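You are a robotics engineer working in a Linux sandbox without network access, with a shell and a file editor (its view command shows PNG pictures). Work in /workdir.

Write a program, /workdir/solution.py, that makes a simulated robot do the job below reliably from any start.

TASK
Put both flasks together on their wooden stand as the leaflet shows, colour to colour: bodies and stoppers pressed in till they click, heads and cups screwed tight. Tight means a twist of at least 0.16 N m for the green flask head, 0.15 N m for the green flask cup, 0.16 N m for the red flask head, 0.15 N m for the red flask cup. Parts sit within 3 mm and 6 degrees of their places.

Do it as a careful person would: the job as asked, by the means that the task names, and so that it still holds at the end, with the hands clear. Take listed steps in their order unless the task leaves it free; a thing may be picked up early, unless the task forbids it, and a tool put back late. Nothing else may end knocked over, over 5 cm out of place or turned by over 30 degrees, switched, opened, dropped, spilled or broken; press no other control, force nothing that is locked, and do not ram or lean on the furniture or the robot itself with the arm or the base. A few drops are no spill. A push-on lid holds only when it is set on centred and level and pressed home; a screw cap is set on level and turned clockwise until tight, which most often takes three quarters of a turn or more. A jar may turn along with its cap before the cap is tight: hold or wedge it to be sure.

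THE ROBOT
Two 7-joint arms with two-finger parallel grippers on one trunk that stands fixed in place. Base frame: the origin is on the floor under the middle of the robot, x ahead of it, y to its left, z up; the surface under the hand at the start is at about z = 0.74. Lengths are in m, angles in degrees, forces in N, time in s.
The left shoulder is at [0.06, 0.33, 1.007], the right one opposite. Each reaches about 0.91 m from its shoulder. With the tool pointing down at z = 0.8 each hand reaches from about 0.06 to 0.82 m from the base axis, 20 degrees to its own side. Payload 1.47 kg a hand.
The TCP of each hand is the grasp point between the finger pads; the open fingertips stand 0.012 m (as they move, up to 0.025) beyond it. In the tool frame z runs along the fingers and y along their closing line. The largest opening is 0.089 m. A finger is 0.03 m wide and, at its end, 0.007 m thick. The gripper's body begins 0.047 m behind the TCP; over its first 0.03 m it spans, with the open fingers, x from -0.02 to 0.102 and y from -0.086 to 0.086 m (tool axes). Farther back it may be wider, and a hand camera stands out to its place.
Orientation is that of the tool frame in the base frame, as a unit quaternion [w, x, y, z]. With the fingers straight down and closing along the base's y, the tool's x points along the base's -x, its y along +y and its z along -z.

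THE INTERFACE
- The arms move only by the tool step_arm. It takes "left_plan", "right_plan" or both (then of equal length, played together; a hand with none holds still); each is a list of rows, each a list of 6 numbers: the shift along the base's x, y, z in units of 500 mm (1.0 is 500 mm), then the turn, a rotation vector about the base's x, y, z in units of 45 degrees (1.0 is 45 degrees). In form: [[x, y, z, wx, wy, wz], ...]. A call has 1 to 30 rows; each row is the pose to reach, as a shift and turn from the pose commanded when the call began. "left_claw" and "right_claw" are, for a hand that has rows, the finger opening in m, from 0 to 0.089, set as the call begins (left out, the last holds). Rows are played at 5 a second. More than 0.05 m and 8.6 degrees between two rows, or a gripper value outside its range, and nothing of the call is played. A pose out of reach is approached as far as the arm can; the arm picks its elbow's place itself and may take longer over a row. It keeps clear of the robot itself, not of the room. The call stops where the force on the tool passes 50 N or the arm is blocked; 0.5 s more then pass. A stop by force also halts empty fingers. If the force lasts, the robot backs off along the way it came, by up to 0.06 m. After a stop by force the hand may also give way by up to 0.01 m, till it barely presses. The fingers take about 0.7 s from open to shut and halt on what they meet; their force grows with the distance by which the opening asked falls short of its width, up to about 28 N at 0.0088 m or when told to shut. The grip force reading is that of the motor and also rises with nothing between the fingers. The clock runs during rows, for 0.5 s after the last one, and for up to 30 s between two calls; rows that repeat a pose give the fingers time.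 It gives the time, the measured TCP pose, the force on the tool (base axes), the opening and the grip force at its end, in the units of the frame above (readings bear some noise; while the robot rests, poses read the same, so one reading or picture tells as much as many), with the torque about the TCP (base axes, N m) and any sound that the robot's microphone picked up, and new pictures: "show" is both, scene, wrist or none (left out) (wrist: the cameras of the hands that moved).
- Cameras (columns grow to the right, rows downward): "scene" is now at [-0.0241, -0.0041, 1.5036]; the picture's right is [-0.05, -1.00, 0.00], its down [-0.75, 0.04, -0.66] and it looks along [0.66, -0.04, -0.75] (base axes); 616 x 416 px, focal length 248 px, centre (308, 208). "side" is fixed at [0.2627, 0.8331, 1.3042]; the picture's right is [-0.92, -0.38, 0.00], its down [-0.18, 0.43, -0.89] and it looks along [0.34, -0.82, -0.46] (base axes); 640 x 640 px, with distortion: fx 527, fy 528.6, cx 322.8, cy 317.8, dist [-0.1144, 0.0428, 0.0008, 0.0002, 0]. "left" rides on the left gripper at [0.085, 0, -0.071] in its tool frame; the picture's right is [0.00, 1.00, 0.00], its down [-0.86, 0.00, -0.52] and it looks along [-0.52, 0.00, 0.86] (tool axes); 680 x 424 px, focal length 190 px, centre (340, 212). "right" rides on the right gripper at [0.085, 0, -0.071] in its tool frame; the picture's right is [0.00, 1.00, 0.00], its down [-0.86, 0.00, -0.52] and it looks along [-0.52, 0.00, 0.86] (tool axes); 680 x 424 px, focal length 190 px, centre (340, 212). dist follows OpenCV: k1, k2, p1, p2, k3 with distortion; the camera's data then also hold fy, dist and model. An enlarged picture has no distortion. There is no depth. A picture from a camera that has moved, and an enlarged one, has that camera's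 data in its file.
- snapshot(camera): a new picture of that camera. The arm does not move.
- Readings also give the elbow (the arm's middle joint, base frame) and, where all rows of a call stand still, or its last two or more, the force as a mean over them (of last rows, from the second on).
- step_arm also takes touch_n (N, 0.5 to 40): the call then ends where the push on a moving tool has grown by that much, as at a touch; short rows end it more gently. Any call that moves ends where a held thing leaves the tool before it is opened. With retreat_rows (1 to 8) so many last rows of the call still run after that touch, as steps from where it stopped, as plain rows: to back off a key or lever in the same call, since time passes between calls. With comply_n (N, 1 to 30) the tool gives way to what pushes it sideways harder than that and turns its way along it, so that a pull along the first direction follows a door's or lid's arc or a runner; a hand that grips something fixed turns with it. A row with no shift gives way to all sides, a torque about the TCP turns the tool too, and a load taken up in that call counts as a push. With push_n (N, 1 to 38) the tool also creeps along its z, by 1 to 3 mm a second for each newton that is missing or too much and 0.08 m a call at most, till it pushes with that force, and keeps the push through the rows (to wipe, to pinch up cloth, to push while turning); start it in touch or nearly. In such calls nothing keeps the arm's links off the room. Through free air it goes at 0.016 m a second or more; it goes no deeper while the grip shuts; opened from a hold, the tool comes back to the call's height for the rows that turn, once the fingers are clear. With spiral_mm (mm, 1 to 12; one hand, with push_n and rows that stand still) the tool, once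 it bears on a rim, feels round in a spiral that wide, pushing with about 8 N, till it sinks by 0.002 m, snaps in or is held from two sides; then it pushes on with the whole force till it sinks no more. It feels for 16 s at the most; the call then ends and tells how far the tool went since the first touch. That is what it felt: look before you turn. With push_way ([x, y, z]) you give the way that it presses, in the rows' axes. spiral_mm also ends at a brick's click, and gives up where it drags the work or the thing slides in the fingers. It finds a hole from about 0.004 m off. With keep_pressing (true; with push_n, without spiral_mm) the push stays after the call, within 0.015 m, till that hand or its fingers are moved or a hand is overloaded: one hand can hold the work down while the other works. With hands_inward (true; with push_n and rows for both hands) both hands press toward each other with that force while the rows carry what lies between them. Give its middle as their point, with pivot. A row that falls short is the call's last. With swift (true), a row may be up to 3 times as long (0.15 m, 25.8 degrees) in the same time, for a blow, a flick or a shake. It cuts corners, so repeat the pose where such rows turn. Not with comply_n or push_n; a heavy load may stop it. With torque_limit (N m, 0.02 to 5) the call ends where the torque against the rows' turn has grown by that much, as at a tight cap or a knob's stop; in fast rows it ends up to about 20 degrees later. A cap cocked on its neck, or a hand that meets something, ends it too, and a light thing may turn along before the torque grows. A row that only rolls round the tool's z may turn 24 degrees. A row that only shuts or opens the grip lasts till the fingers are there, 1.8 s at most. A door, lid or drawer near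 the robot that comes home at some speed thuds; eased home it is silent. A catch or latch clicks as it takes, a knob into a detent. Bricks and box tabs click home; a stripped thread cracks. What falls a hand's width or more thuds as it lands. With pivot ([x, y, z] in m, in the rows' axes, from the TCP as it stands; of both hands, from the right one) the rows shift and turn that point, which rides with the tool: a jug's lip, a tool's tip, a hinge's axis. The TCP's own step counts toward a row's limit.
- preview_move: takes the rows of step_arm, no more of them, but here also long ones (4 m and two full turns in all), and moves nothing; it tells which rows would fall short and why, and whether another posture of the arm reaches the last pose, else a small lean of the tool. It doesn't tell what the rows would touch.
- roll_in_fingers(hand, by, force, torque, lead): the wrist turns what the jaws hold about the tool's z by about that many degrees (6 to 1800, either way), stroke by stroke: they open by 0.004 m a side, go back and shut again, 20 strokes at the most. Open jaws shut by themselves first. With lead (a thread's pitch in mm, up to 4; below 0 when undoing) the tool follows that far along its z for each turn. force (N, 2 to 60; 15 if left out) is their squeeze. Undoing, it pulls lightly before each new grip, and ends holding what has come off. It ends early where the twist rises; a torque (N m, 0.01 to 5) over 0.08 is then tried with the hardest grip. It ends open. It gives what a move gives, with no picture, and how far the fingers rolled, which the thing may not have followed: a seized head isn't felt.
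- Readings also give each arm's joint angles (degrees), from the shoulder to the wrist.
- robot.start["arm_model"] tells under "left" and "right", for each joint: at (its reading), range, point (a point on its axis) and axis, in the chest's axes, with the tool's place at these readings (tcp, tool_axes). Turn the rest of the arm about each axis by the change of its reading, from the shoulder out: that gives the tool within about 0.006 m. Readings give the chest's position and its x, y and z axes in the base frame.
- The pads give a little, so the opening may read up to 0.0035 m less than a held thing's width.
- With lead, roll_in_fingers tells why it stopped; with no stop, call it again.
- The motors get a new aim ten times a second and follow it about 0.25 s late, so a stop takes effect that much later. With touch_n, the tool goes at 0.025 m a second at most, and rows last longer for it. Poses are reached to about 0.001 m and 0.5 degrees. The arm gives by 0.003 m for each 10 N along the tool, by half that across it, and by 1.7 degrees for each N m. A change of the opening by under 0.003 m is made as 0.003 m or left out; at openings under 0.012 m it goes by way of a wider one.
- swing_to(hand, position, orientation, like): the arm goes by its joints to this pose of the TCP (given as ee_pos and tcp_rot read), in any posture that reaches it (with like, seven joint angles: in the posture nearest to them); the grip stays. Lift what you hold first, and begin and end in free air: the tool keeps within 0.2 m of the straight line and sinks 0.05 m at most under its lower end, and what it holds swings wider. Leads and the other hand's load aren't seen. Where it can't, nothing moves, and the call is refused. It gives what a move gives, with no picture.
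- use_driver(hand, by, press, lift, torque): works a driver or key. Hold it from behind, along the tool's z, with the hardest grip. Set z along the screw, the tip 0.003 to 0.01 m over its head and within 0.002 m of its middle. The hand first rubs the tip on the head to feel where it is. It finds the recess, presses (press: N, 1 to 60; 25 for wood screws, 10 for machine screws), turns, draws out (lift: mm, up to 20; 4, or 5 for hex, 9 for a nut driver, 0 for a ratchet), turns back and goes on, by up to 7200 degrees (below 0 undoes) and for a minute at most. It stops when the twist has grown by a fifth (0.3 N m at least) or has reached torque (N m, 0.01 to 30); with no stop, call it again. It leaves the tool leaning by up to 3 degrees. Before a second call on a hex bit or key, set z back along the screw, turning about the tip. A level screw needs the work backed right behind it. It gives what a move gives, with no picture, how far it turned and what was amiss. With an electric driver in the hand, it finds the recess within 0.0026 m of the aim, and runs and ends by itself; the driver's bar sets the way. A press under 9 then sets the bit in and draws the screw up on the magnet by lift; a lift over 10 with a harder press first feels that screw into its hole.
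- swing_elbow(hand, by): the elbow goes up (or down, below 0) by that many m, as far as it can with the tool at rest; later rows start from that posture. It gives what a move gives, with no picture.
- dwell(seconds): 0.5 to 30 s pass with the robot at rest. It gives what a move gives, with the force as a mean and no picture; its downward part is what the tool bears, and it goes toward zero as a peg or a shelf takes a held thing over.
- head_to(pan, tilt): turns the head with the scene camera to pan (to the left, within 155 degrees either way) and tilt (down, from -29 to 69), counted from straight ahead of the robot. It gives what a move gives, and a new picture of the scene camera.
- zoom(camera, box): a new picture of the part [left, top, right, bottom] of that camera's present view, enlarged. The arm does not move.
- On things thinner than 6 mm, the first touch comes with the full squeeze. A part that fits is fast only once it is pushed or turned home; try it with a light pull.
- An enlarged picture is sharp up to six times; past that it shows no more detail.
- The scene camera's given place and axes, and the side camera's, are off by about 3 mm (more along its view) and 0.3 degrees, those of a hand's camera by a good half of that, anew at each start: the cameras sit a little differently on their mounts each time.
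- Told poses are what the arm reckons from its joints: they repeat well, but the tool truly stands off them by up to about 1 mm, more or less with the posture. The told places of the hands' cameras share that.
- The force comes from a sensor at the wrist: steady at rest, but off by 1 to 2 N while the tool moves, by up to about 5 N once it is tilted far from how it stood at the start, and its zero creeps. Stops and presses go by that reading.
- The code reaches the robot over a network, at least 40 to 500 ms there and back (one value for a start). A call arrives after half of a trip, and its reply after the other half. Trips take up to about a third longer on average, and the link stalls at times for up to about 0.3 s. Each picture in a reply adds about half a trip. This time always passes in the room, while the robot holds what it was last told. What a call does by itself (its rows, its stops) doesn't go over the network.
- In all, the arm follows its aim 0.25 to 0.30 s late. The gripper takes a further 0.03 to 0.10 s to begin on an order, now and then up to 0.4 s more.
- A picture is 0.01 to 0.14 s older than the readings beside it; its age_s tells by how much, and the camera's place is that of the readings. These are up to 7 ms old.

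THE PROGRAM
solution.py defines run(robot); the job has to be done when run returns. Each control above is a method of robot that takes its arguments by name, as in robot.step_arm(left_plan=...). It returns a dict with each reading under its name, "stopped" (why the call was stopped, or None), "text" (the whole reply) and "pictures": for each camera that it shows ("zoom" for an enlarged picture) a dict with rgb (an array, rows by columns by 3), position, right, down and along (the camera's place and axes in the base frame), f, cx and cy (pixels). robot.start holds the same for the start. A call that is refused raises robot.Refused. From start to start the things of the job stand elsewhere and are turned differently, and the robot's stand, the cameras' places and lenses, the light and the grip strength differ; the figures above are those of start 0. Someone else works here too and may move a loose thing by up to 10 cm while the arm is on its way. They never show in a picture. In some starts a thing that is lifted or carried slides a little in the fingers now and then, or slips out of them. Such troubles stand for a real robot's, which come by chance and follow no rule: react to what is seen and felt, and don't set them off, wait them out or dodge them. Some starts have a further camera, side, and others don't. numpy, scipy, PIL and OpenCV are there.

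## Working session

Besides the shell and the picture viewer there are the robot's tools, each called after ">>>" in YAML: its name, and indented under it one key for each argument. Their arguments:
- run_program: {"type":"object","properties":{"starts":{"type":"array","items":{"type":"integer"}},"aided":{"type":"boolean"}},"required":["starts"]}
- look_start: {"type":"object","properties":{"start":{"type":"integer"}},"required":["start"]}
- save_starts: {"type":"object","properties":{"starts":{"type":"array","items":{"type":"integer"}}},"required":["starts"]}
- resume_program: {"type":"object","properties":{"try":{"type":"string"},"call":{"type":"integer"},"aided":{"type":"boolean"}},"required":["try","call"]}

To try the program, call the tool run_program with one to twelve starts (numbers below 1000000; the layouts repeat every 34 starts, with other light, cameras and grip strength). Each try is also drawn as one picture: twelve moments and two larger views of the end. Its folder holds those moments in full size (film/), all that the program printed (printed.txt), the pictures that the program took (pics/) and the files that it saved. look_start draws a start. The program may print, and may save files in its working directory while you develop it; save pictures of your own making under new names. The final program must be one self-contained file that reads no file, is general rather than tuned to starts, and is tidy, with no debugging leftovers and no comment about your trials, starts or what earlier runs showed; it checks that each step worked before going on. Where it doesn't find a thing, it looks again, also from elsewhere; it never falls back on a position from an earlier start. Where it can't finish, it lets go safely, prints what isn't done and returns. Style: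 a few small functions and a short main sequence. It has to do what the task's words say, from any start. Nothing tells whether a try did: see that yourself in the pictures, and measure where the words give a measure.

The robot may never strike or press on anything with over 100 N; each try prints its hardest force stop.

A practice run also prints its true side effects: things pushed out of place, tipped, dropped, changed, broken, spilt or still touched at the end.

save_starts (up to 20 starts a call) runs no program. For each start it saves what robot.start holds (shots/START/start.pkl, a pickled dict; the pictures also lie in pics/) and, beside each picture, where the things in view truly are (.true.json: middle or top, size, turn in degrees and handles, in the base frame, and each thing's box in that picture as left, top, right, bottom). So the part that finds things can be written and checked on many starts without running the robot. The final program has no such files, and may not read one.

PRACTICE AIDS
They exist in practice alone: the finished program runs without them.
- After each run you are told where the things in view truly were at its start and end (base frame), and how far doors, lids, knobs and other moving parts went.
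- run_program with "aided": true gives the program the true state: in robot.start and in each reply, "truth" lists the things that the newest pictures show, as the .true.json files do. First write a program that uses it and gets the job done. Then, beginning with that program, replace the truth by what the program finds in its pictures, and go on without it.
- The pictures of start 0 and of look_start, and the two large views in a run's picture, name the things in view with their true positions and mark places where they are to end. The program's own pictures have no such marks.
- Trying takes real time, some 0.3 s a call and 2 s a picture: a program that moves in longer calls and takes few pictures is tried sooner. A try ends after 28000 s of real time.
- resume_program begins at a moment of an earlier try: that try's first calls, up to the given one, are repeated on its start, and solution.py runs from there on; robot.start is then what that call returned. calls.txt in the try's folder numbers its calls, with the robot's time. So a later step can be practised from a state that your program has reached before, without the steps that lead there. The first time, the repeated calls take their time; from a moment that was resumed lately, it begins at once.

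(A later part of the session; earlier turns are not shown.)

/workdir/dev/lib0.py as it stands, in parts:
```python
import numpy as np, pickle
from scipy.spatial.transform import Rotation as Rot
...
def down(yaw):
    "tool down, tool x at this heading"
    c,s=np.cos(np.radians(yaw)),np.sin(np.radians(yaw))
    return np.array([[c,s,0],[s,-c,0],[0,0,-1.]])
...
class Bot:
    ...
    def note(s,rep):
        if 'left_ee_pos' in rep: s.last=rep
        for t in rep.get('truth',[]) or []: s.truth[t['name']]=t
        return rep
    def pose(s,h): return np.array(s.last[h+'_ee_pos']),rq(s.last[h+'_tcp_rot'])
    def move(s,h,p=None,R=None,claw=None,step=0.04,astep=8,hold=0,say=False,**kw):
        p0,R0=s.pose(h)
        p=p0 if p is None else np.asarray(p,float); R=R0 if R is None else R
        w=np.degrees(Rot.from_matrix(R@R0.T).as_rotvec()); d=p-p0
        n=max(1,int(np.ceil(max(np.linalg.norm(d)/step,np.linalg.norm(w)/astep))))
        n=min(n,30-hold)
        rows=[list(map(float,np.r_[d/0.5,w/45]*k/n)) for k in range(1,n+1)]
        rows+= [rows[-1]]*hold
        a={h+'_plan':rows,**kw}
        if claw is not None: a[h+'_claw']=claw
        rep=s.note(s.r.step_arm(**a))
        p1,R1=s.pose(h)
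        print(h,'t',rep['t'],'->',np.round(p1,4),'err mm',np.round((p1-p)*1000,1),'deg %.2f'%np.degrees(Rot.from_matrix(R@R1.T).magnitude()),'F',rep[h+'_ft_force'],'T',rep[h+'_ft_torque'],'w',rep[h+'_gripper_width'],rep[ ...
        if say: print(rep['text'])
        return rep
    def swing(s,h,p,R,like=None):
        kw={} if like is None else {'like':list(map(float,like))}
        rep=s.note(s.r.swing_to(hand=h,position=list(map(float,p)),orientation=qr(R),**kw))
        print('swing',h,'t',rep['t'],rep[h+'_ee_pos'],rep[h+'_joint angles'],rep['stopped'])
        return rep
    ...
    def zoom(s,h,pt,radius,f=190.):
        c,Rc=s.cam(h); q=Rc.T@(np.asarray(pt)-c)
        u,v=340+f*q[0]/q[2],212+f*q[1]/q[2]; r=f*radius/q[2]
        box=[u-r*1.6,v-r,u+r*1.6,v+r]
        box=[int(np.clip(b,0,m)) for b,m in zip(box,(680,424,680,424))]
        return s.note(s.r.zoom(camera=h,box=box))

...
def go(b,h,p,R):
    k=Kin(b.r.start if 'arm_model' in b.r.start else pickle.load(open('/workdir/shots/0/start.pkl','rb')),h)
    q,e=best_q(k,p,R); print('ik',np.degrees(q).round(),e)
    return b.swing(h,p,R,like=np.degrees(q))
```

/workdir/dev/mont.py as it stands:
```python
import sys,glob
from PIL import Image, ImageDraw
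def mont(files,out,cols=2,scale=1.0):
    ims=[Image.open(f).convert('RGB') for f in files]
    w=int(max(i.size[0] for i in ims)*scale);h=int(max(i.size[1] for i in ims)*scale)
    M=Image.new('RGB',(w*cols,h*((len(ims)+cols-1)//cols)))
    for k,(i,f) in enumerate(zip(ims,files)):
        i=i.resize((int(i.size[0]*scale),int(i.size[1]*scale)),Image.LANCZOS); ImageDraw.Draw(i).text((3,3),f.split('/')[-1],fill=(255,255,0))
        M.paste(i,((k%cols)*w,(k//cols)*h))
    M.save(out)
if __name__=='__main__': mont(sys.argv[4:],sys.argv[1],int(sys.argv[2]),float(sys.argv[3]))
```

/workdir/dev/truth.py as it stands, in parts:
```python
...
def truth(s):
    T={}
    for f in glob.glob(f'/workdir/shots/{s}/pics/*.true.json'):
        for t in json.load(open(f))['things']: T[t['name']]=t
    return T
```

View /workdir/pics/m.png

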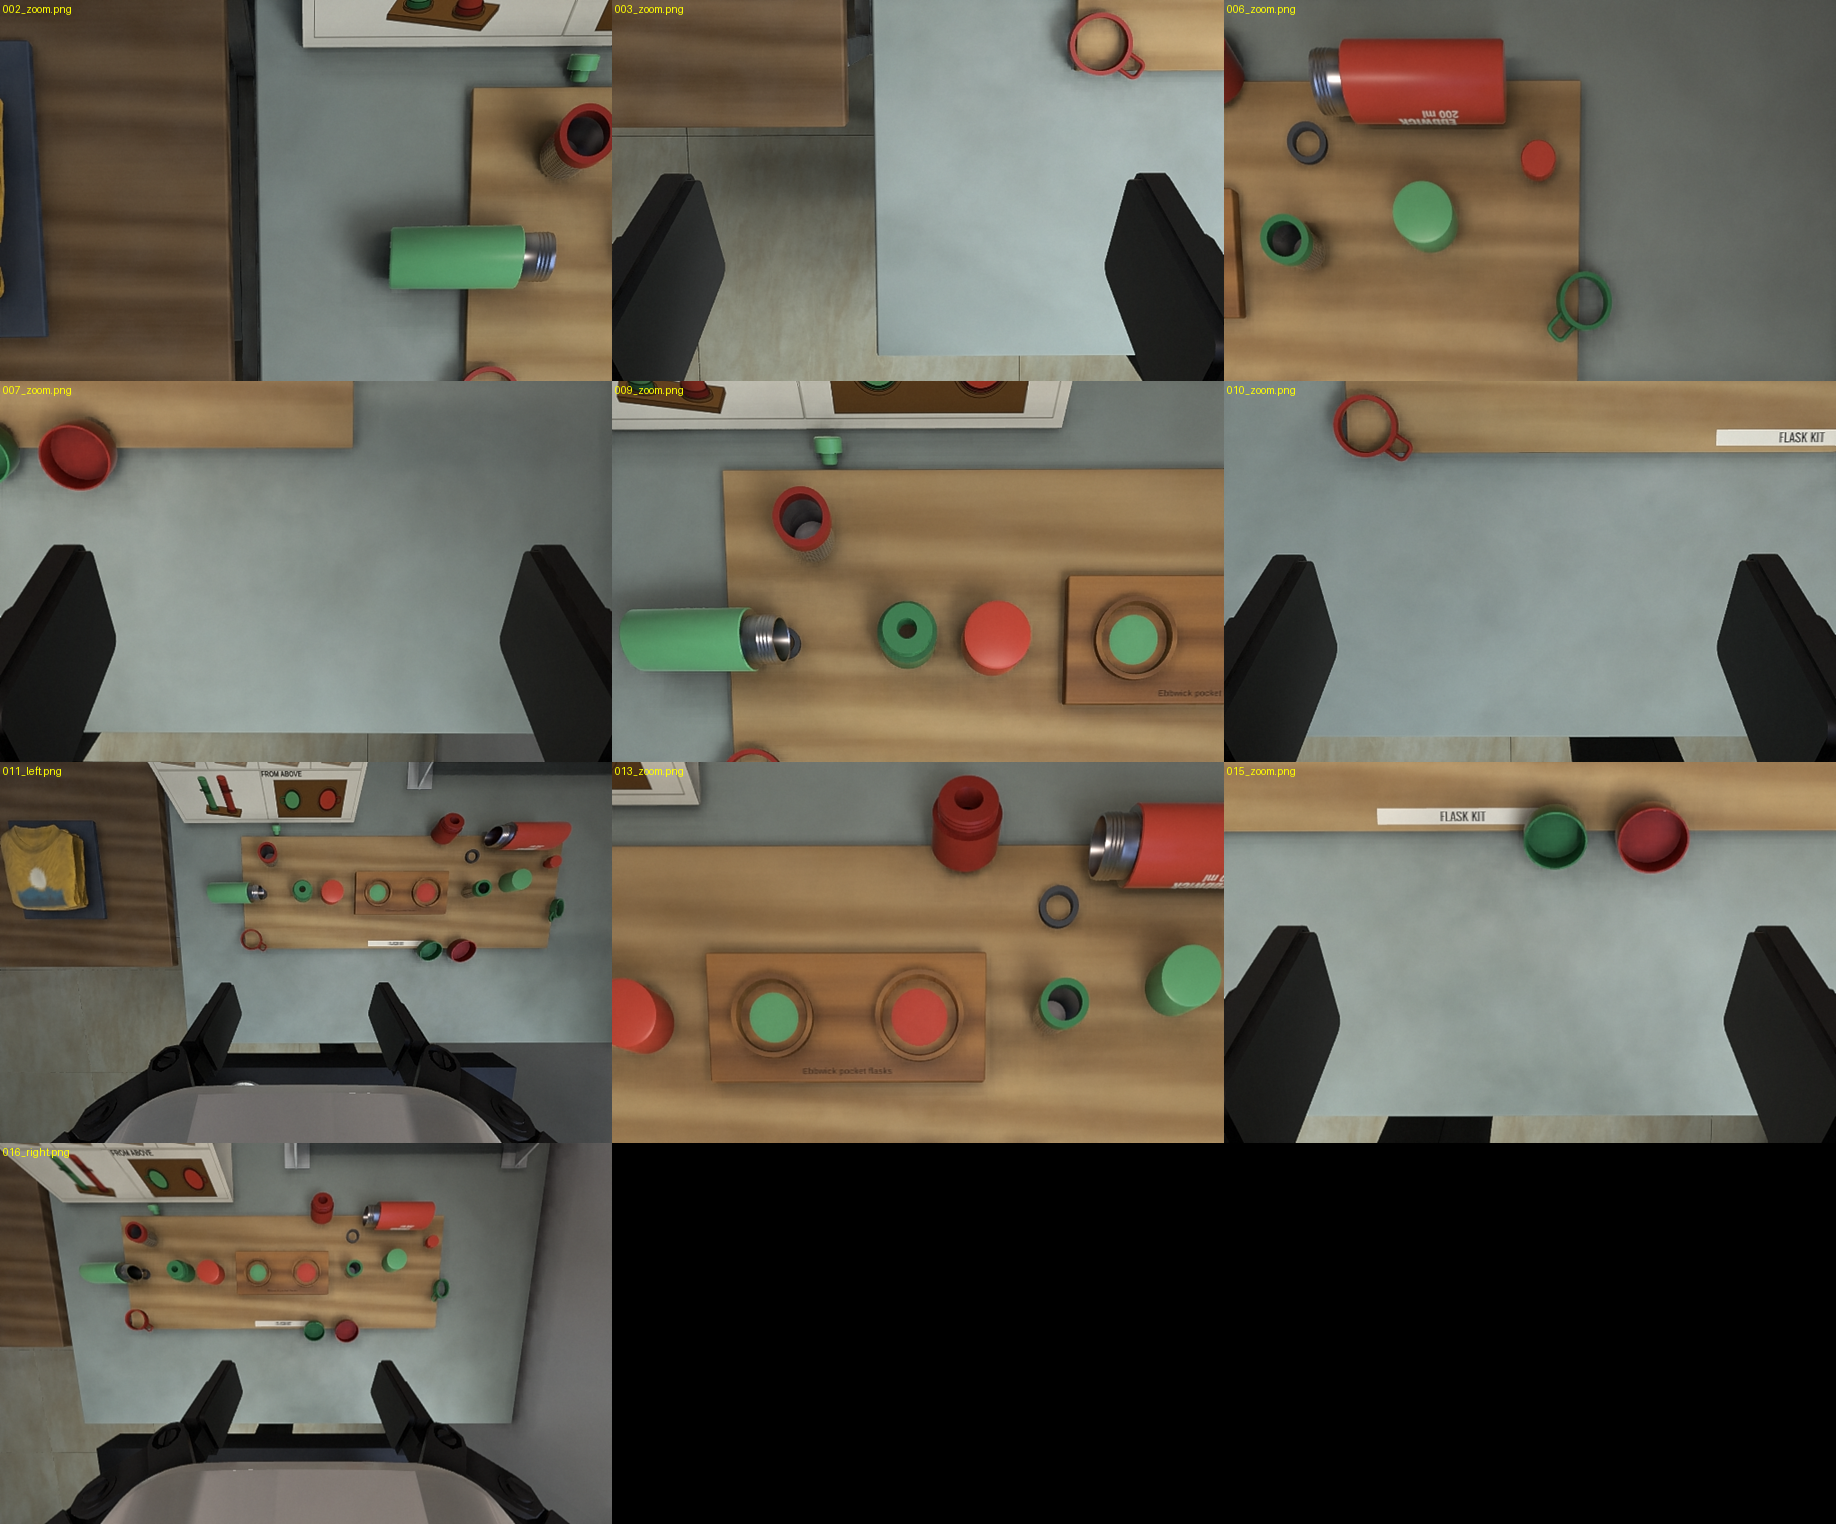

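```bash
cd /workdir; python3 - <<'E'
import re
s=open('dev/lib0.py').read()
s=s.replace("import numpy as np, pickle","import numpy as np, pickle, builtins\ndef print(*a): builtins.print(*a,file=open('log.txt','a'))")
s=s.replace("        if say: print(rep['text'])","        s.extra(rep)")
s=s.replace("    def swing(s,","""    def extra(s,rep):
        for l in rep['text'].split('\\n'):
            if not any(k in l for k in ('_ee_pos','_tcp_rot','_ft_','_gripper_width','_finger_force','_joint angles','_elbow','chest ','head pan','joints allow')) and not l.startswith('t:'): print('      >>',l)
    def show(s,*names):
        s.note(s.r.zoom(camera='side',box=[280,200,400,370]))
        for n in names: t=s.truth[n]; print('   TRUE',n,t['centre'],t['yaw'],t['tilt'],t['foot_top_z'])
    def swing(s,""")
open('dev/lib0.py','w').write(s)
E
cat > solution.py <<'E'
import sys,os,time; sys.path.insert(0,'/workdir/dev')
from lib0 import *
def tip(w): return 0.012+np.sqrt(0.055**2-(0.0355-(0.089-w)/2)**2)-0.042
def run(robot):
    b=Bot(robot)
    T=lambda n: np.array(b.truth[n]['centre'])
    seat=T('flask stand')[:2]+[0,-0.06]
    def S(z): return np.r_[seat,z]
    def pick(h,n,w,ztip,yaw):
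        P=T(n); z=ztip+tip(w)
        b.move(h,[P[0],P[1],z+0.09],down(yaw),claw=w+0.014)
        b.note(robot.snapshot(camera=h)); P=T(n)
        b.move(h,[P[0],P[1],z+0.02],down(yaw))
        b.move(h,[P[0],P[1],z],down(yaw),touch_n=5)
        b.move(h,claw=0.0,hold=1)
        b.move(h,[P[0],P[1],z+0.08])
        return z-b.truth[n]['foot_top_z'][0]
    go(b,'left',[0.45,0.3,1.0],down(0)); go(b,'right',[0.5,-0.35,1.0],down(0))
    h='right'
    d=pick(h,'red flask boot',0.06,0.758,0)
    b.move(h,S(0.80+d),down(-20)); b.zoom(h,S(0.78),0.05)
    b.move(h,S(0.775+d),down(-20))
    b.move(h,S(0.755+d),down(-20),touch_n=4); print('bottom at',b.pose(h)[0][2]-d)
    b.move(h,claw=0.072,hold=1); b.move(h,S(0.88)); b.zoom(h,S(0.77),0.05); b.show('red flask boot','flask stand')
    b.move(h,S(1.0))
    d=pick(h,'red flask body',0.054,0.85,-60)
    b.move(h,S(0.82+d),down(-20)); b.zoom(h,S(0.80),0.07)
    b.move(h,S(0.79+d),down(-20))
    b.move(h,S(0.755+d),down(-20),touch_n=4); print('bottom at',b.pose(h)[0][2]-d)
    for f in (10,20,30,38):
        b.move(h,push_n=f,hold=6); print('bottom at',b.pose(h)[0][2]-d)
    b.move(h,claw=0.072,hold=1); b.move(h,S(1.0)); b.zoom(h,S(0.88),0.04); b.show('red flask body','red flask boot','flask stand')
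    b.move(h,[0.5,-0.35,1.0],down(0))
E
```

```text
(no output)
```

>>> run_program:
  starts: [0]
  aided: true

```text
start 0: the program ran to its end; ended at 52 s after 36 calls; force stops 1, the hardest at 50 N; side effects: none; picture: runs/010_start0/film.png
truly, at the start (base frame, m): green flask boot middle [0.475, 0.119, 0.759], turned -178.0 degrees; green carry ring middle [0.474, -0.177, 0.753], turned -163.0 degrees; small tea strainer middle [0.59, -0.255, 0.771], turned -94.0 degrees; red flask boot middle [0.549, -0.356, 0.759], turned -126.0 degrees; red carry ring middle [0.463, 0.245, 0.754], turned -3.0 degrees; large tea strainer middle [0.676, 0.391, 0.762], turned -140.0 degrees; green flask body middle [0.631, 0.175, 0.773], turned -76.0 degrees; green flask head middle [0.682, 0.271, 0.768], turned -123.0 degrees; green spout stopper middle [0.61, 0.09, 0.758], turned 104.0 degrees; green flask cup middle [0.676, -0.482, 0.764], turned 57.0 degrees; red flask body middle [0.7, -0.092, 0.82], turned -4.0 degrees; red flask head middle [0.706, -0.179, 0.768], turned -25.0 degrees; red spout stopper middle [0.706, -0.289, 0.758], turned 31.0 degrees; red flask cup middle [0.718, 0.097, 0.764], turned 119.0 degrees; flask stand middle [0.603, -0.09, 0.758], turned -90.0 degrees; flask kit board middle [0.603, -0.09, 0.747], turned -90.0 degrees
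truly, at the end (base frame, m): green flask boot middle [0.475, 0.119, 0.759], turned -178.0 degrees; green carry ring middle [0.474, -0.177, 0.753], turned -163.0 degrees; small tea strainer middle [0.59, -0.255, 0.771], turned -94.0 degrees; red flask boot middle [0.551, -0.439, 0.759], turned -125.0 degrees; red carry ring middle [0.463, 0.245, 0.754], turned -3.0 degrees; large tea strainer middle [0.676, 0.391, 0.762], turned -140.0 degrees; green flask body middle [0.644, 0.175, 0.773], turned 1.0 degrees; green flask head middle [0.682, 0.271, 0.768], turned -123.0 degrees; green spout stopper middle [0.61, 0.09, 0.758], turned 105.0 degrees; green flask cup middle [0.676, -0.482, 0.764], turned 57.0 degrees; red flask body middle [0.604, -0.151, 0.836], turned 37.0 degrees; red flask head middle [0.706, -0.179, 0.768], turned -24.0 degrees; red spout stopper middle [0.706, -0.289, 0.758], turned 31.0 degrees; red flask cup middle [0.718, 0.097, 0.764], turned 120.0 degrees; flask stand middle [0.604, -0.091, 0.758], turned -90.0 degrees; flask kit board middle [0.603, -0.09, 0.747], turned -90.0 degrees
```

```bash
cd /workdir; R=runs/010_start0; sed -e 's/ J \[.*//' $R/log.txt | cut -c1-330; python3 dev/mont.py pics/m.png 3 0.8 $R/pics/*zoom.png; tail -1 $R/calls.txt
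```

```text
ik [  4. -16.   0. 128.   0.  68.   4.] 2.990257666480187e-16
swing left t 3.9 [0.4497, 0.3001, 1.0005] [4.2, -16.3, 0.1, 128.2, 0.1, 68.1, 4.1] None
ik [ -2.  -7.  -0. 119.  -0.  68.  -3.] 2.749384842507759e-16
swing right t 7.8 [0.5, -0.3498, 1.0001] [-7.0, -6.8, 4.0, 118.9, 0.8, 67.8, -3.1] None
right t 9.5 -> [ 0.5486 -0.3556  0.868 ] err mm [-0.4  0.4 -0.8] deg 0.26 F [-0.1, 0.0, -0.1] T [-0.01, -0.01, 0.0] w 0.0739 0.1 stop None
right t 10.8 -> [ 0.5491 -0.3568  0.7994] err mm [ 0.1 -0.8  0.6] deg 0.54 F [0.2, 0.1, 0.3] T [-0.01, 0.04, 0.0] w 0.0739 0.1 stop None
right t 12.3 -> [ 0.5492 -0.3561  0.779 ] err mm [ 0.2 -0.1  0.2] deg 0.47 F [0.0, 0.0, 0.0] T [0.0, 0.0, 0.01] w 0.0739 0.2 stop None
right t 14.0 -> [ 0.5492 -0.3562  0.7791] err mm [ 0.  -0.1  0.1] deg 0.11 F [0.0, -0.1, 0.2] T [0.01, 0.0, 0.0] w 0.0 21.5 stop None
      >> left_mean force: [0.52, 0.24, 0.17]
      >> right_mean force: [-0.04, -0.14, 0.15]
right t 15.0 -> [ 0.5486 -0.3562  0.8586] err mm [-0.4 -0.2 -0.2] deg 0.00 F [0.2, -0.3, 0.1] T [0.04, 0.04, 0.01] w 0.0 21.7 stop None
right t 16.9 -> [ 0.6041 -0.15    0.8291] err mm [ 1.1  0.  -0.7] deg 0.26 F [0.3, -0.3, 0.4] T [0.02, 0.03, 0.0] w 0.0 21.8 stop None
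right t 18.0 -> [ 0.6022 -0.149   0.8059] err mm [-0.8  1.   1.1] deg 0.08 F [-0.2, 0.2, 0.1] T [-0.02, -0.02, 0.0] w 0.0 21.8 stop None
right t 19.9 -> [ 0.6027 -0.1507  0.7855] err mm [-0.3 -0.7  0.7] deg 0.08 F [0.1, 0.1, 0.4] T [-0.02, 0.01, 0.0] w 0.0 21.0 stop stopped in row 1 (right hand): the force on the tool changed by as much as was asked; the commanded pose now lies on the row's line, as far along as the tool got
      >> stopped in row 1 (right hand): the force on the tool changed by as much as was asked; the commanded pose now lies on the row's line, as far along as the tool got
bottom at 0.7556669398914446
right t 21.6 -> [ 0.6031 -0.15    0.7858] err mm [0.4 0.7 0.3] deg 0.11 F [-0.2, -0.1, 0.7] T [0.0, -0.01, 0.0] w 0.0717 0.1 stop None
      >> left_mean force: [0.31, 0.02, -0.05]
      >> right_mean force: [-0.15, -0.05, 0.48]
right t 22.9 -> [ 0.6031 -0.1499  0.8792] err mm [ 0.1  0.1 -0.8] deg 0.11 F [-0.2, -0.1, 0.2] T [-0.01, -0.02, -0.01] w 0.0717 0.1 stop None
   TRUE red flask boot [0.551, -0.439, 0.759] -125.0 0 [0.749, 0.769]
   TRUE flask stand [0.603, -0.091, 0.758] -90.0 0 [0.749, 0.768]
right t 24.8 -> [ 0.6022 -0.1507  1.0001] err mm [-0.8 -0.7  0.1] deg 0.00 F [-0.1, 0.0, 0.1] T [0.0, -0.01, 0.0] w 0.0717 0.0 stop None
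right t 27.0 -> [ 0.7008 -0.0919  0.9613] err mm [ 0.8  0.1 -0.7] deg 0.27 F [-0.3, 0.1, -0.6] T [-0.01, -0.04, -0.01] w 0.0675 0.0 stop None
right t 28.3 -> [ 0.6997 -0.0918  0.8931] err mm [-0.3  0.2  1.1] deg 0.15 F [-0.2, 0.0, 0.6] T [0.0, -0.02, 0.0] w 0.0675 0.1 stop None
right t 29.9 -> [ 0.7    -0.0917  0.8714] err mm [ 0.   0.3 -0.6] deg 0.15 F [0.0, 0.1, 0.1] T [-0.01, 0.0, 0.01] w 0.0675 0.1 stop None
right t 31.7 -> [ 0.7    -0.0918  0.8718] err mm [ 0.  -0.1  0.4] deg 0.36 F [0.2, 0.1, 0.2] T [-0.01, 0.01, 0.0] w 0.0528 27.8 stop None
      >> left_mean force: [0.04, -0.13, 0.15]
      >> right_mean force: [0.04, 0.04, 0.21]
right t 33.1 -> [ 0.7002 -0.093   0.9529] err mm [ 0.2 -1.   0.9] deg 0.32 F [0.0, 0.0, -0.8] T [-0.02, -0.01, 0.0] w 0.0528 28.1 stop None
right t 35.0 -> [ 0.6087 -0.1452  0.879 ] err mm [ 5.7  4.8 17. ] deg 2.69 F [2.7, 3.0, 18.3] T [0.69, -0.35, -0.02] w 0.0547 27.3 stop None
right t 36.3 -> [ 0.6082 -0.1446  0.8637] err mm [ 5.2  5.4 31.7] deg 2.13 F [-0.5, -0.7, 2.6] T [-0.07, 0.2, 0.03] w 0.0528 28.1 stop stopped in row 2 (right hand): the force on the tool passed its limit at 50 N (the readings are from after the stop); the commanded pose is now the measured one
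      >> stops so far: 1, the hardest at 50 N
      >> stopped in row 2 (right hand): the force on the tool passed its limit at 50 N (the readings are from after the stop); the commanded pose is now the measured one
right t 37.4 -> [ 0.6081 -0.1451  0.8636] err mm [ 5.1  4.9 66.6] deg 2.24 F [0.3, 0.4, 0.4] T [0.0, -0.04, 0.02] w 0.0528 27.9 stop stopped in row 1 (right hand): the force on the tool changed by as much as was asked; the commanded pose now lies on the row's line, as far along as the tool got
      >> stops so far: 1, the hardest at 50 N
      >> stopped in row 1 (right hand): the force on the tool changed by as much as was asked; the commanded pose now lies on the row's line, as far along as the tool got
bottom at 0.8216288541592549
right t 39.5 -> [ 0.61   -0.1442  0.8636] err mm [1.9 0.9 0. ] deg 0.23 F [-4.5, -0.4, 9.9] T [-0.13, 0.2, -0.06] w 0.0528 27.9 stop None
      >> left_mean force: [0.26, -0.13, 0.06]
      >> right_mean force: [-3.36, -0.78, 7.71]
      >> stops so far: 1, the hardest at 50 N
bottom at 0.8216288541592549
right t 41.6 -> [ 0.6107 -0.1439  0.8635] err mm [ 0.7  0.3 -0.1] deg 0.41 F [-3.4, -1.6, 16.0] T [-0.14, 0.15, 0.0] w 0.0528 27.8 stop None
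      >> left_mean force: [0.26, -0.15, 0.08]
      >> right_mean force: [-5.14, -1.45, 16.65]
      >> stops so far: 1, the hardest at 50 N
bottom at 0.8215288541592549
right t 43.7 -> [ 0.6124 -0.1434  0.8636] err mm [1.7 0.5 0.1] deg 0.11 F [-7.5, -2.8, 27.9] T [-0.21, 0.43, 0.0] w 0.0528 28.5 stop None
      >> left_mean force: [0.26, -0.16, 0.06]
      >> right_mean force: [-7.52, -2.64, 26.85]
      >> stops so far: 1, the hardest at 50 N
bottom at 0.8216288541592549
right t 45.8 -> [ 0.6137 -0.143   0.8636] err mm [1.3 0.4 0. ] deg 0.16 F [-10.4, -3.1, 36.6] T [-0.28, 0.6, -0.03] w 0.0528 28.3 stop None
      >> left_mean force: [0.24, -0.14, 0.03]
      >> right_mean force: [-10.41, -3.29, 35.21]
      >> stops so far: 1, the hardest at 50 N
bottom at 0.8216288541592549
right t 47.9 -> [ 0.614  -0.1432  0.8637] err mm [ 0.3 -0.2  0.1] deg 0.11 F [0.0, -0.1, 0.3] T [0.03, 0.0, 0.02] w 0.0717 0.0 stop None
      >> left_mean force: [0.14, -0.15, 0.14]
      >> right_mean force: [0.09, -0.11, 0.41]
      >> stops so far: 1, the hardest at 50 N
right t 49.4 -> [ 0.5981 -0.1515  0.9737] err mm [ -4.9  -1.5 -26.3] deg 0.70 F [-0.1, 0.1, -0.1] T [-0.02, -0.01, 0.0] w 0.0717 0.1 stop None
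      >> stops so far: 1, the hardest at 50 N
   TRUE red flask body [0.604, -0.151, 0.836] 37.0 14 [0.759, 0.913]
   TRUE red flask boot [0.551, -0.439, 0.759] -125.0 0 [0.749, 0.769]
   TRUE flask stand [0.604, -0.091, 0.758] -90.0 0 [0.749, 0.768]
right t 51.8 -> [ 0.4999 -0.3495  0.9999] err mm [-0.1  0.5 -0.1] deg 0.53 F [-0.4, 0.0, 0.0] T [-0.01, -0.05, 0.0] w 0.0717 0.1 stop None
      >> stops so far: 1, the hardest at 50 N
36 51.8 s step_arm
```

View /workdir/pics/m.png

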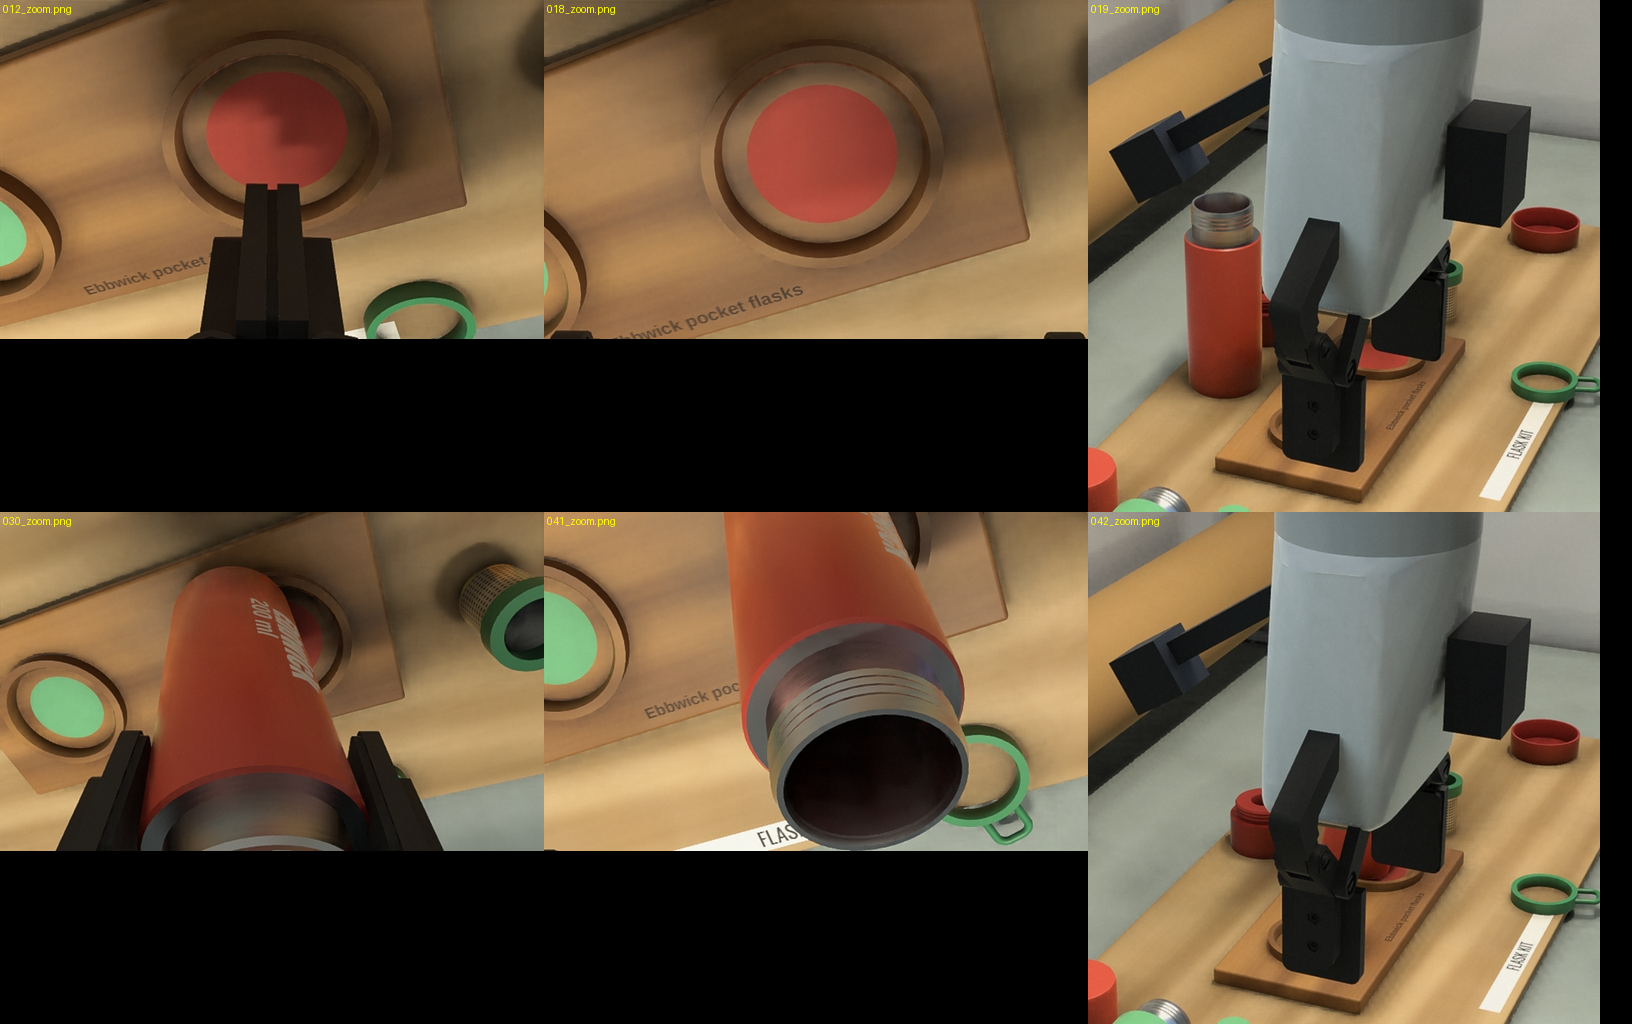

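```bash
cd /workdir; ls; ls dev runs; cat dev/lib0.py; cat solution.py
```

```text
dev
pics
runs
shots
solution.py
start0
dev:
__pycache__
lib0.py
mont.py
rect.py
truth.py

runs:
002_start1
004_start0
005_start0
006_start0
007_start0
008_start0
009_start35
009_start36
009_start37
009_start38
009_start39
009_start40
009_start41
009_start42
009_start43
009_start44
009_start45
009_start46
010_start0
import numpy as np, pickle, builtins
def print(*a): builtins.print(*a,file=open('log.txt','a'))
from scipy.spatial.transform import Rotation as Rot
def rq(q): return Rot.from_quat([q[1],q[2],q[3],q[0]]).as_matrix()
def qr(R):
    x,y,z,w=Rot.from_matrix(R).as_quat(); return [float(w),float(x),float(y),float(z)]
def rv(v): return Rot.from_rotvec(np.radians(np.asarray(v,float))).as_matrix()
def down(yaw):
    "tool down, tool x at this heading"
    c,s=np.cos(np.radians(yaw)),np.sin(np.radians(yaw))
    return np.array([[c,s,0],[s,-c,0],[0,0,-1.]])
CAM=np.array([0.085,0,-0.071])
class Bot:
    def __init__(s,robot):
        s.r=robot; s.last=robot.start; s.n=0
        s.truth={}
        s.note(robot.start)
    def note(s,rep):
        if 'left_ee_pos' in rep: s.last=rep
        for t in rep.get('truth',[]) or []: s.truth[t['name']]=t
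        return rep
    def pose(s,h): return np.array(s.last[h+'_ee_pos']),rq(s.last[h+'_tcp_rot'])
    def move(s,h,p=None,R=None,claw=None,step=0.04,astep=8,hold=0,say=False,**kw):
        p0,R0=s.pose(h)
        p=p0 if p is None else np.asarray(p,float); R=R0 if R is None else R
        w=np.degrees(Rot.from_matrix(R@R0.T).as_rotvec()); d=p-p0
        n=max(1,int(np.ceil(max(np.linalg.norm(d)/step,np.linalg.norm(w)/astep))))
        n=min(n,30-hold)
        rows=[list(map(float,np.r_[d/0.5,w/45]*k/n)) for k in range(1,n+1)]
        rows+= [rows[-1]]*hold
        a={h+'_plan':rows,**kw}
        if claw is not None: a[h+'_claw']=claw
        rep=s.note(s.r.step_arm(**a))
        p1,R1=s.pose(h)
        print(h,'t',rep['t'],'->',np.round(p1,4),'err mm',np.round((p1-p)*1000,1),'deg %.2f'%np.degrees(Rot.from_matrix(R@R1.T).magnitude()),'F',rep[h+'_ft_force'],'T',rep[h+'_ft_torque'],'w',rep[h+'_gripper_width'],rep[h+'_finger_force'],'stop',rep['stopped'],'J',rep[h+'_joint angles'])
        s.extra(rep)
        return rep
    def extra(s,rep):
        for l in rep['text'].split('\n'):
            if not any(k in l for k in ('_ee_pos','_tcp_rot','_ft_','_gripper_width','_finger_force','_joint angles','_elbow','chest ','head pan','joints allow')) and not l.startswith('t:'): print('      >>',l)
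    def show(s,*names):
        s.note(s.r.zoom(camera='side',box=[280,200,400,370]))
        for n in names: t=s.truth[n]; print('   TRUE',n,t['centre'],t['yaw'],t['tilt'],t['foot_top_z'])
    def swing(s,h,p,R,like=None):
        kw={} if like is None else {'like':list(map(float,like))}
        rep=s.note(s.r.swing_to(hand=h,position=list(map(float,p)),orientation=qr(R),**kw))
        print('swing',h,'t',rep['t'],rep[h+'_ee_pos'],rep[h+'_joint angles'],rep['stopped'])
        return rep
    def cam(s,h):
        p,R=s.pose(h)
        a=np.radians(31.2)
        return p+R@CAM,R@np.array([[0,1,0],[-np.cos(a),0,-np.sin(a)],[-np.sin(a),0,np.cos(a)]]).T
    def zoom(s,h,pt,radius,f=190.):
        c,Rc=s.cam(h); q=Rc.T@(np.asarray(pt)-c)
        u,v=340+f*q[0]/q[2],212+f*q[1]/q[2]; r=f*radius/q[2]
        box=[u-r*1.6,v-r,u+r*1.6,v+r]
        box=[int(np.clip(b,0,m)) for b,m in zip(box,(680,424,680,424))]
        return s.note(s.r.zoom(camera=h,box=box))

class Kin:
    def __init__(s,start,h):
        m=start['arm_model'][h]; C=np.array(start['chest axes']).T; o=np.array(start['chest position'])
        s.at=np.radians(m['at']); s.lim=np.radians(m['range'])
        s.pt=np.array(m['point'])@C.T+o; s.ax=np.array(m['axis'])@C.T; s.ax/=np.linalg.norm(s.ax,axis=1)[:,None]
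        s.tcp=C@m['tcp']+o; s.R=Rot.from_matrix(C@np.array(m['tool_axes']).T).as_matrix()
    def fk(s,q):
        R=np.eye(3);t=np.zeros(3);P=[];A=[]
        for p,a,d in zip(s.pt,s.ax,q-s.at):
            P.append(R@p+t);A.append(R@a)
            r=Rot.from_rotvec(a*d).as_matrix(); t=t+R@(p-r@p); R=R@r
        return R@s.tcp+t,R@s.R,np.array(P),np.array(A)
    def ik(s,p,R,q0,pref=None,it=100):
        q=q0.copy(); pref=q0 if pref is None else pref
        for i in range(it):
            x,Q,P,A=s.fk(q); e=np.r_[p-x,0.2*Rot.from_matrix(R@Q.T).as_rotvec()]
            J=np.r_[np.cross(A,x-P).T,0.2*A.T]
            Ji=J.T@np.linalg.inv(J@J.T+1e-4*np.eye(6))
            d=Ji@e+(np.eye(7)-Ji@J)@(pref-q)*(0.2 if i<it-15 else 0)
            d*=min(1,0.3/np.abs(d).max()); q=np.clip(q+d,s.lim[:,0]+0.05,s.lim[:,1]-0.05)
        return q,np.linalg.norm(e)
def tool(z,x):
    z=np.array(z,float);z/=np.linalg.norm(z);x=np.array(x,float);x-=z*(x@z);x/=np.linalg.norm(x)
    return np.array([x,np.cross(z,x),z]).T
import time
def best_q(k,p,R):
    p=np.asarray(p,float); sh=k.pt[0]; az=np.arctan2(p[1]-sh[1],p[0]-sh[0])*k.ax[0][2]
    out=[]
    for j7 in (-2,0,2):
        q0=np.array([az,0.3,0,1.6,0,1.2,j7]); pref=q0.copy(); pref[6]=0
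        q,e=k.ik(p,R,q0,it=60)
        out.append((e*1000+np.abs(q[[2,4]]).sum()*0.3+max(0,abs(q[6])-2.6),q,e))
    out.sort(key=lambda t:t[0]); return out[0][1:]
def go(b,h,p,R):
    k=Kin(b.r.start if 'arm_model' in b.r.start else pickle.load(open('/workdir/shots/0/start.pkl','rb')),h)
    q,e=best_q(k,p,R); print('ik',np.degrees(q).round(),e)
    return b.swing(h,p,R,like=np.degrees(q))
import sys,os,time; sys.path.insert(0,'/workdir/dev')
from lib0 import *
def tip(w): return 0.012+np.sqrt(0.055**2-(0.0355-(0.089-w)/2)**2)-0.042
def run(robot):
    b=Bot(robot)
    T=lambda n: np.array(b.truth[n]['centre'])
    seat=T('flask stand')[:2]+[0,-0.06]
    def S(z): return np.r_[seat,z]
    def pick(h,n,w,ztip,yaw):
        P=T(n); z=ztip+tip(w)
        b.move(h,[P[0],P[1],z+0.09],down(yaw),claw=w+0.014)
        b.note(robot.snapshot(camera=h)); P=T(n)
        b.move(h,[P[0],P[1],z+0.02],down(yaw))
        b.move(h,[P[0],P[1],z],down(yaw),touch_n=5)
        b.move(h,claw=0.0,hold=1)
        b.move(h,[P[0],P[1],z+0.08])
        return z-b.truth[n]['foot_top_z'][0]
    go(b,'left',[0.45,0.3,1.0],down(0)); go(b,'right',[0.5,-0.35,1.0],down(0))
    h='right'
    d=pick(h,'red flask boot',0.06,0.758,0)
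    b.move(h,S(0.80+d),down(-20)); b.zoom(h,S(0.78),0.05)
    b.move(h,S(0.775+d),down(-20))
    b.move(h,S(0.755+d),down(-20),touch_n=4); print('bottom at',b.pose(h)[0][2]-d)
    b.move(h,claw=0.072,hold=1); b.move(h,S(0.88)); b.zoom(h,S(0.77),0.05); b.show('red flask boot','flask stand')
    b.move(h,S(1.0))
    d=pick(h,'red flask body',0.054,0.85,-60)
    b.move(h,S(0.82+d),down(-20)); b.zoom(h,S(0.80),0.07)
    b.move(h,S(0.79+d),down(-20))
    b.move(h,S(0.755+d),down(-20),touch_n=4); print('bottom at',b.pose(h)[0][2]-d)
    for f in (10,20,30,38):
        b.move(h,push_n=f,hold=6); print('bottom at',b.pose(h)[0][2]-d)
    b.move(h,claw=0.072,hold=1); b.move(h,S(1.0)); b.zoom(h,S(0.88),0.04); b.show('red flask body','red flask boot','flask stand')
    b.move(h,[0.5,-0.35,1.0],down(0))
```

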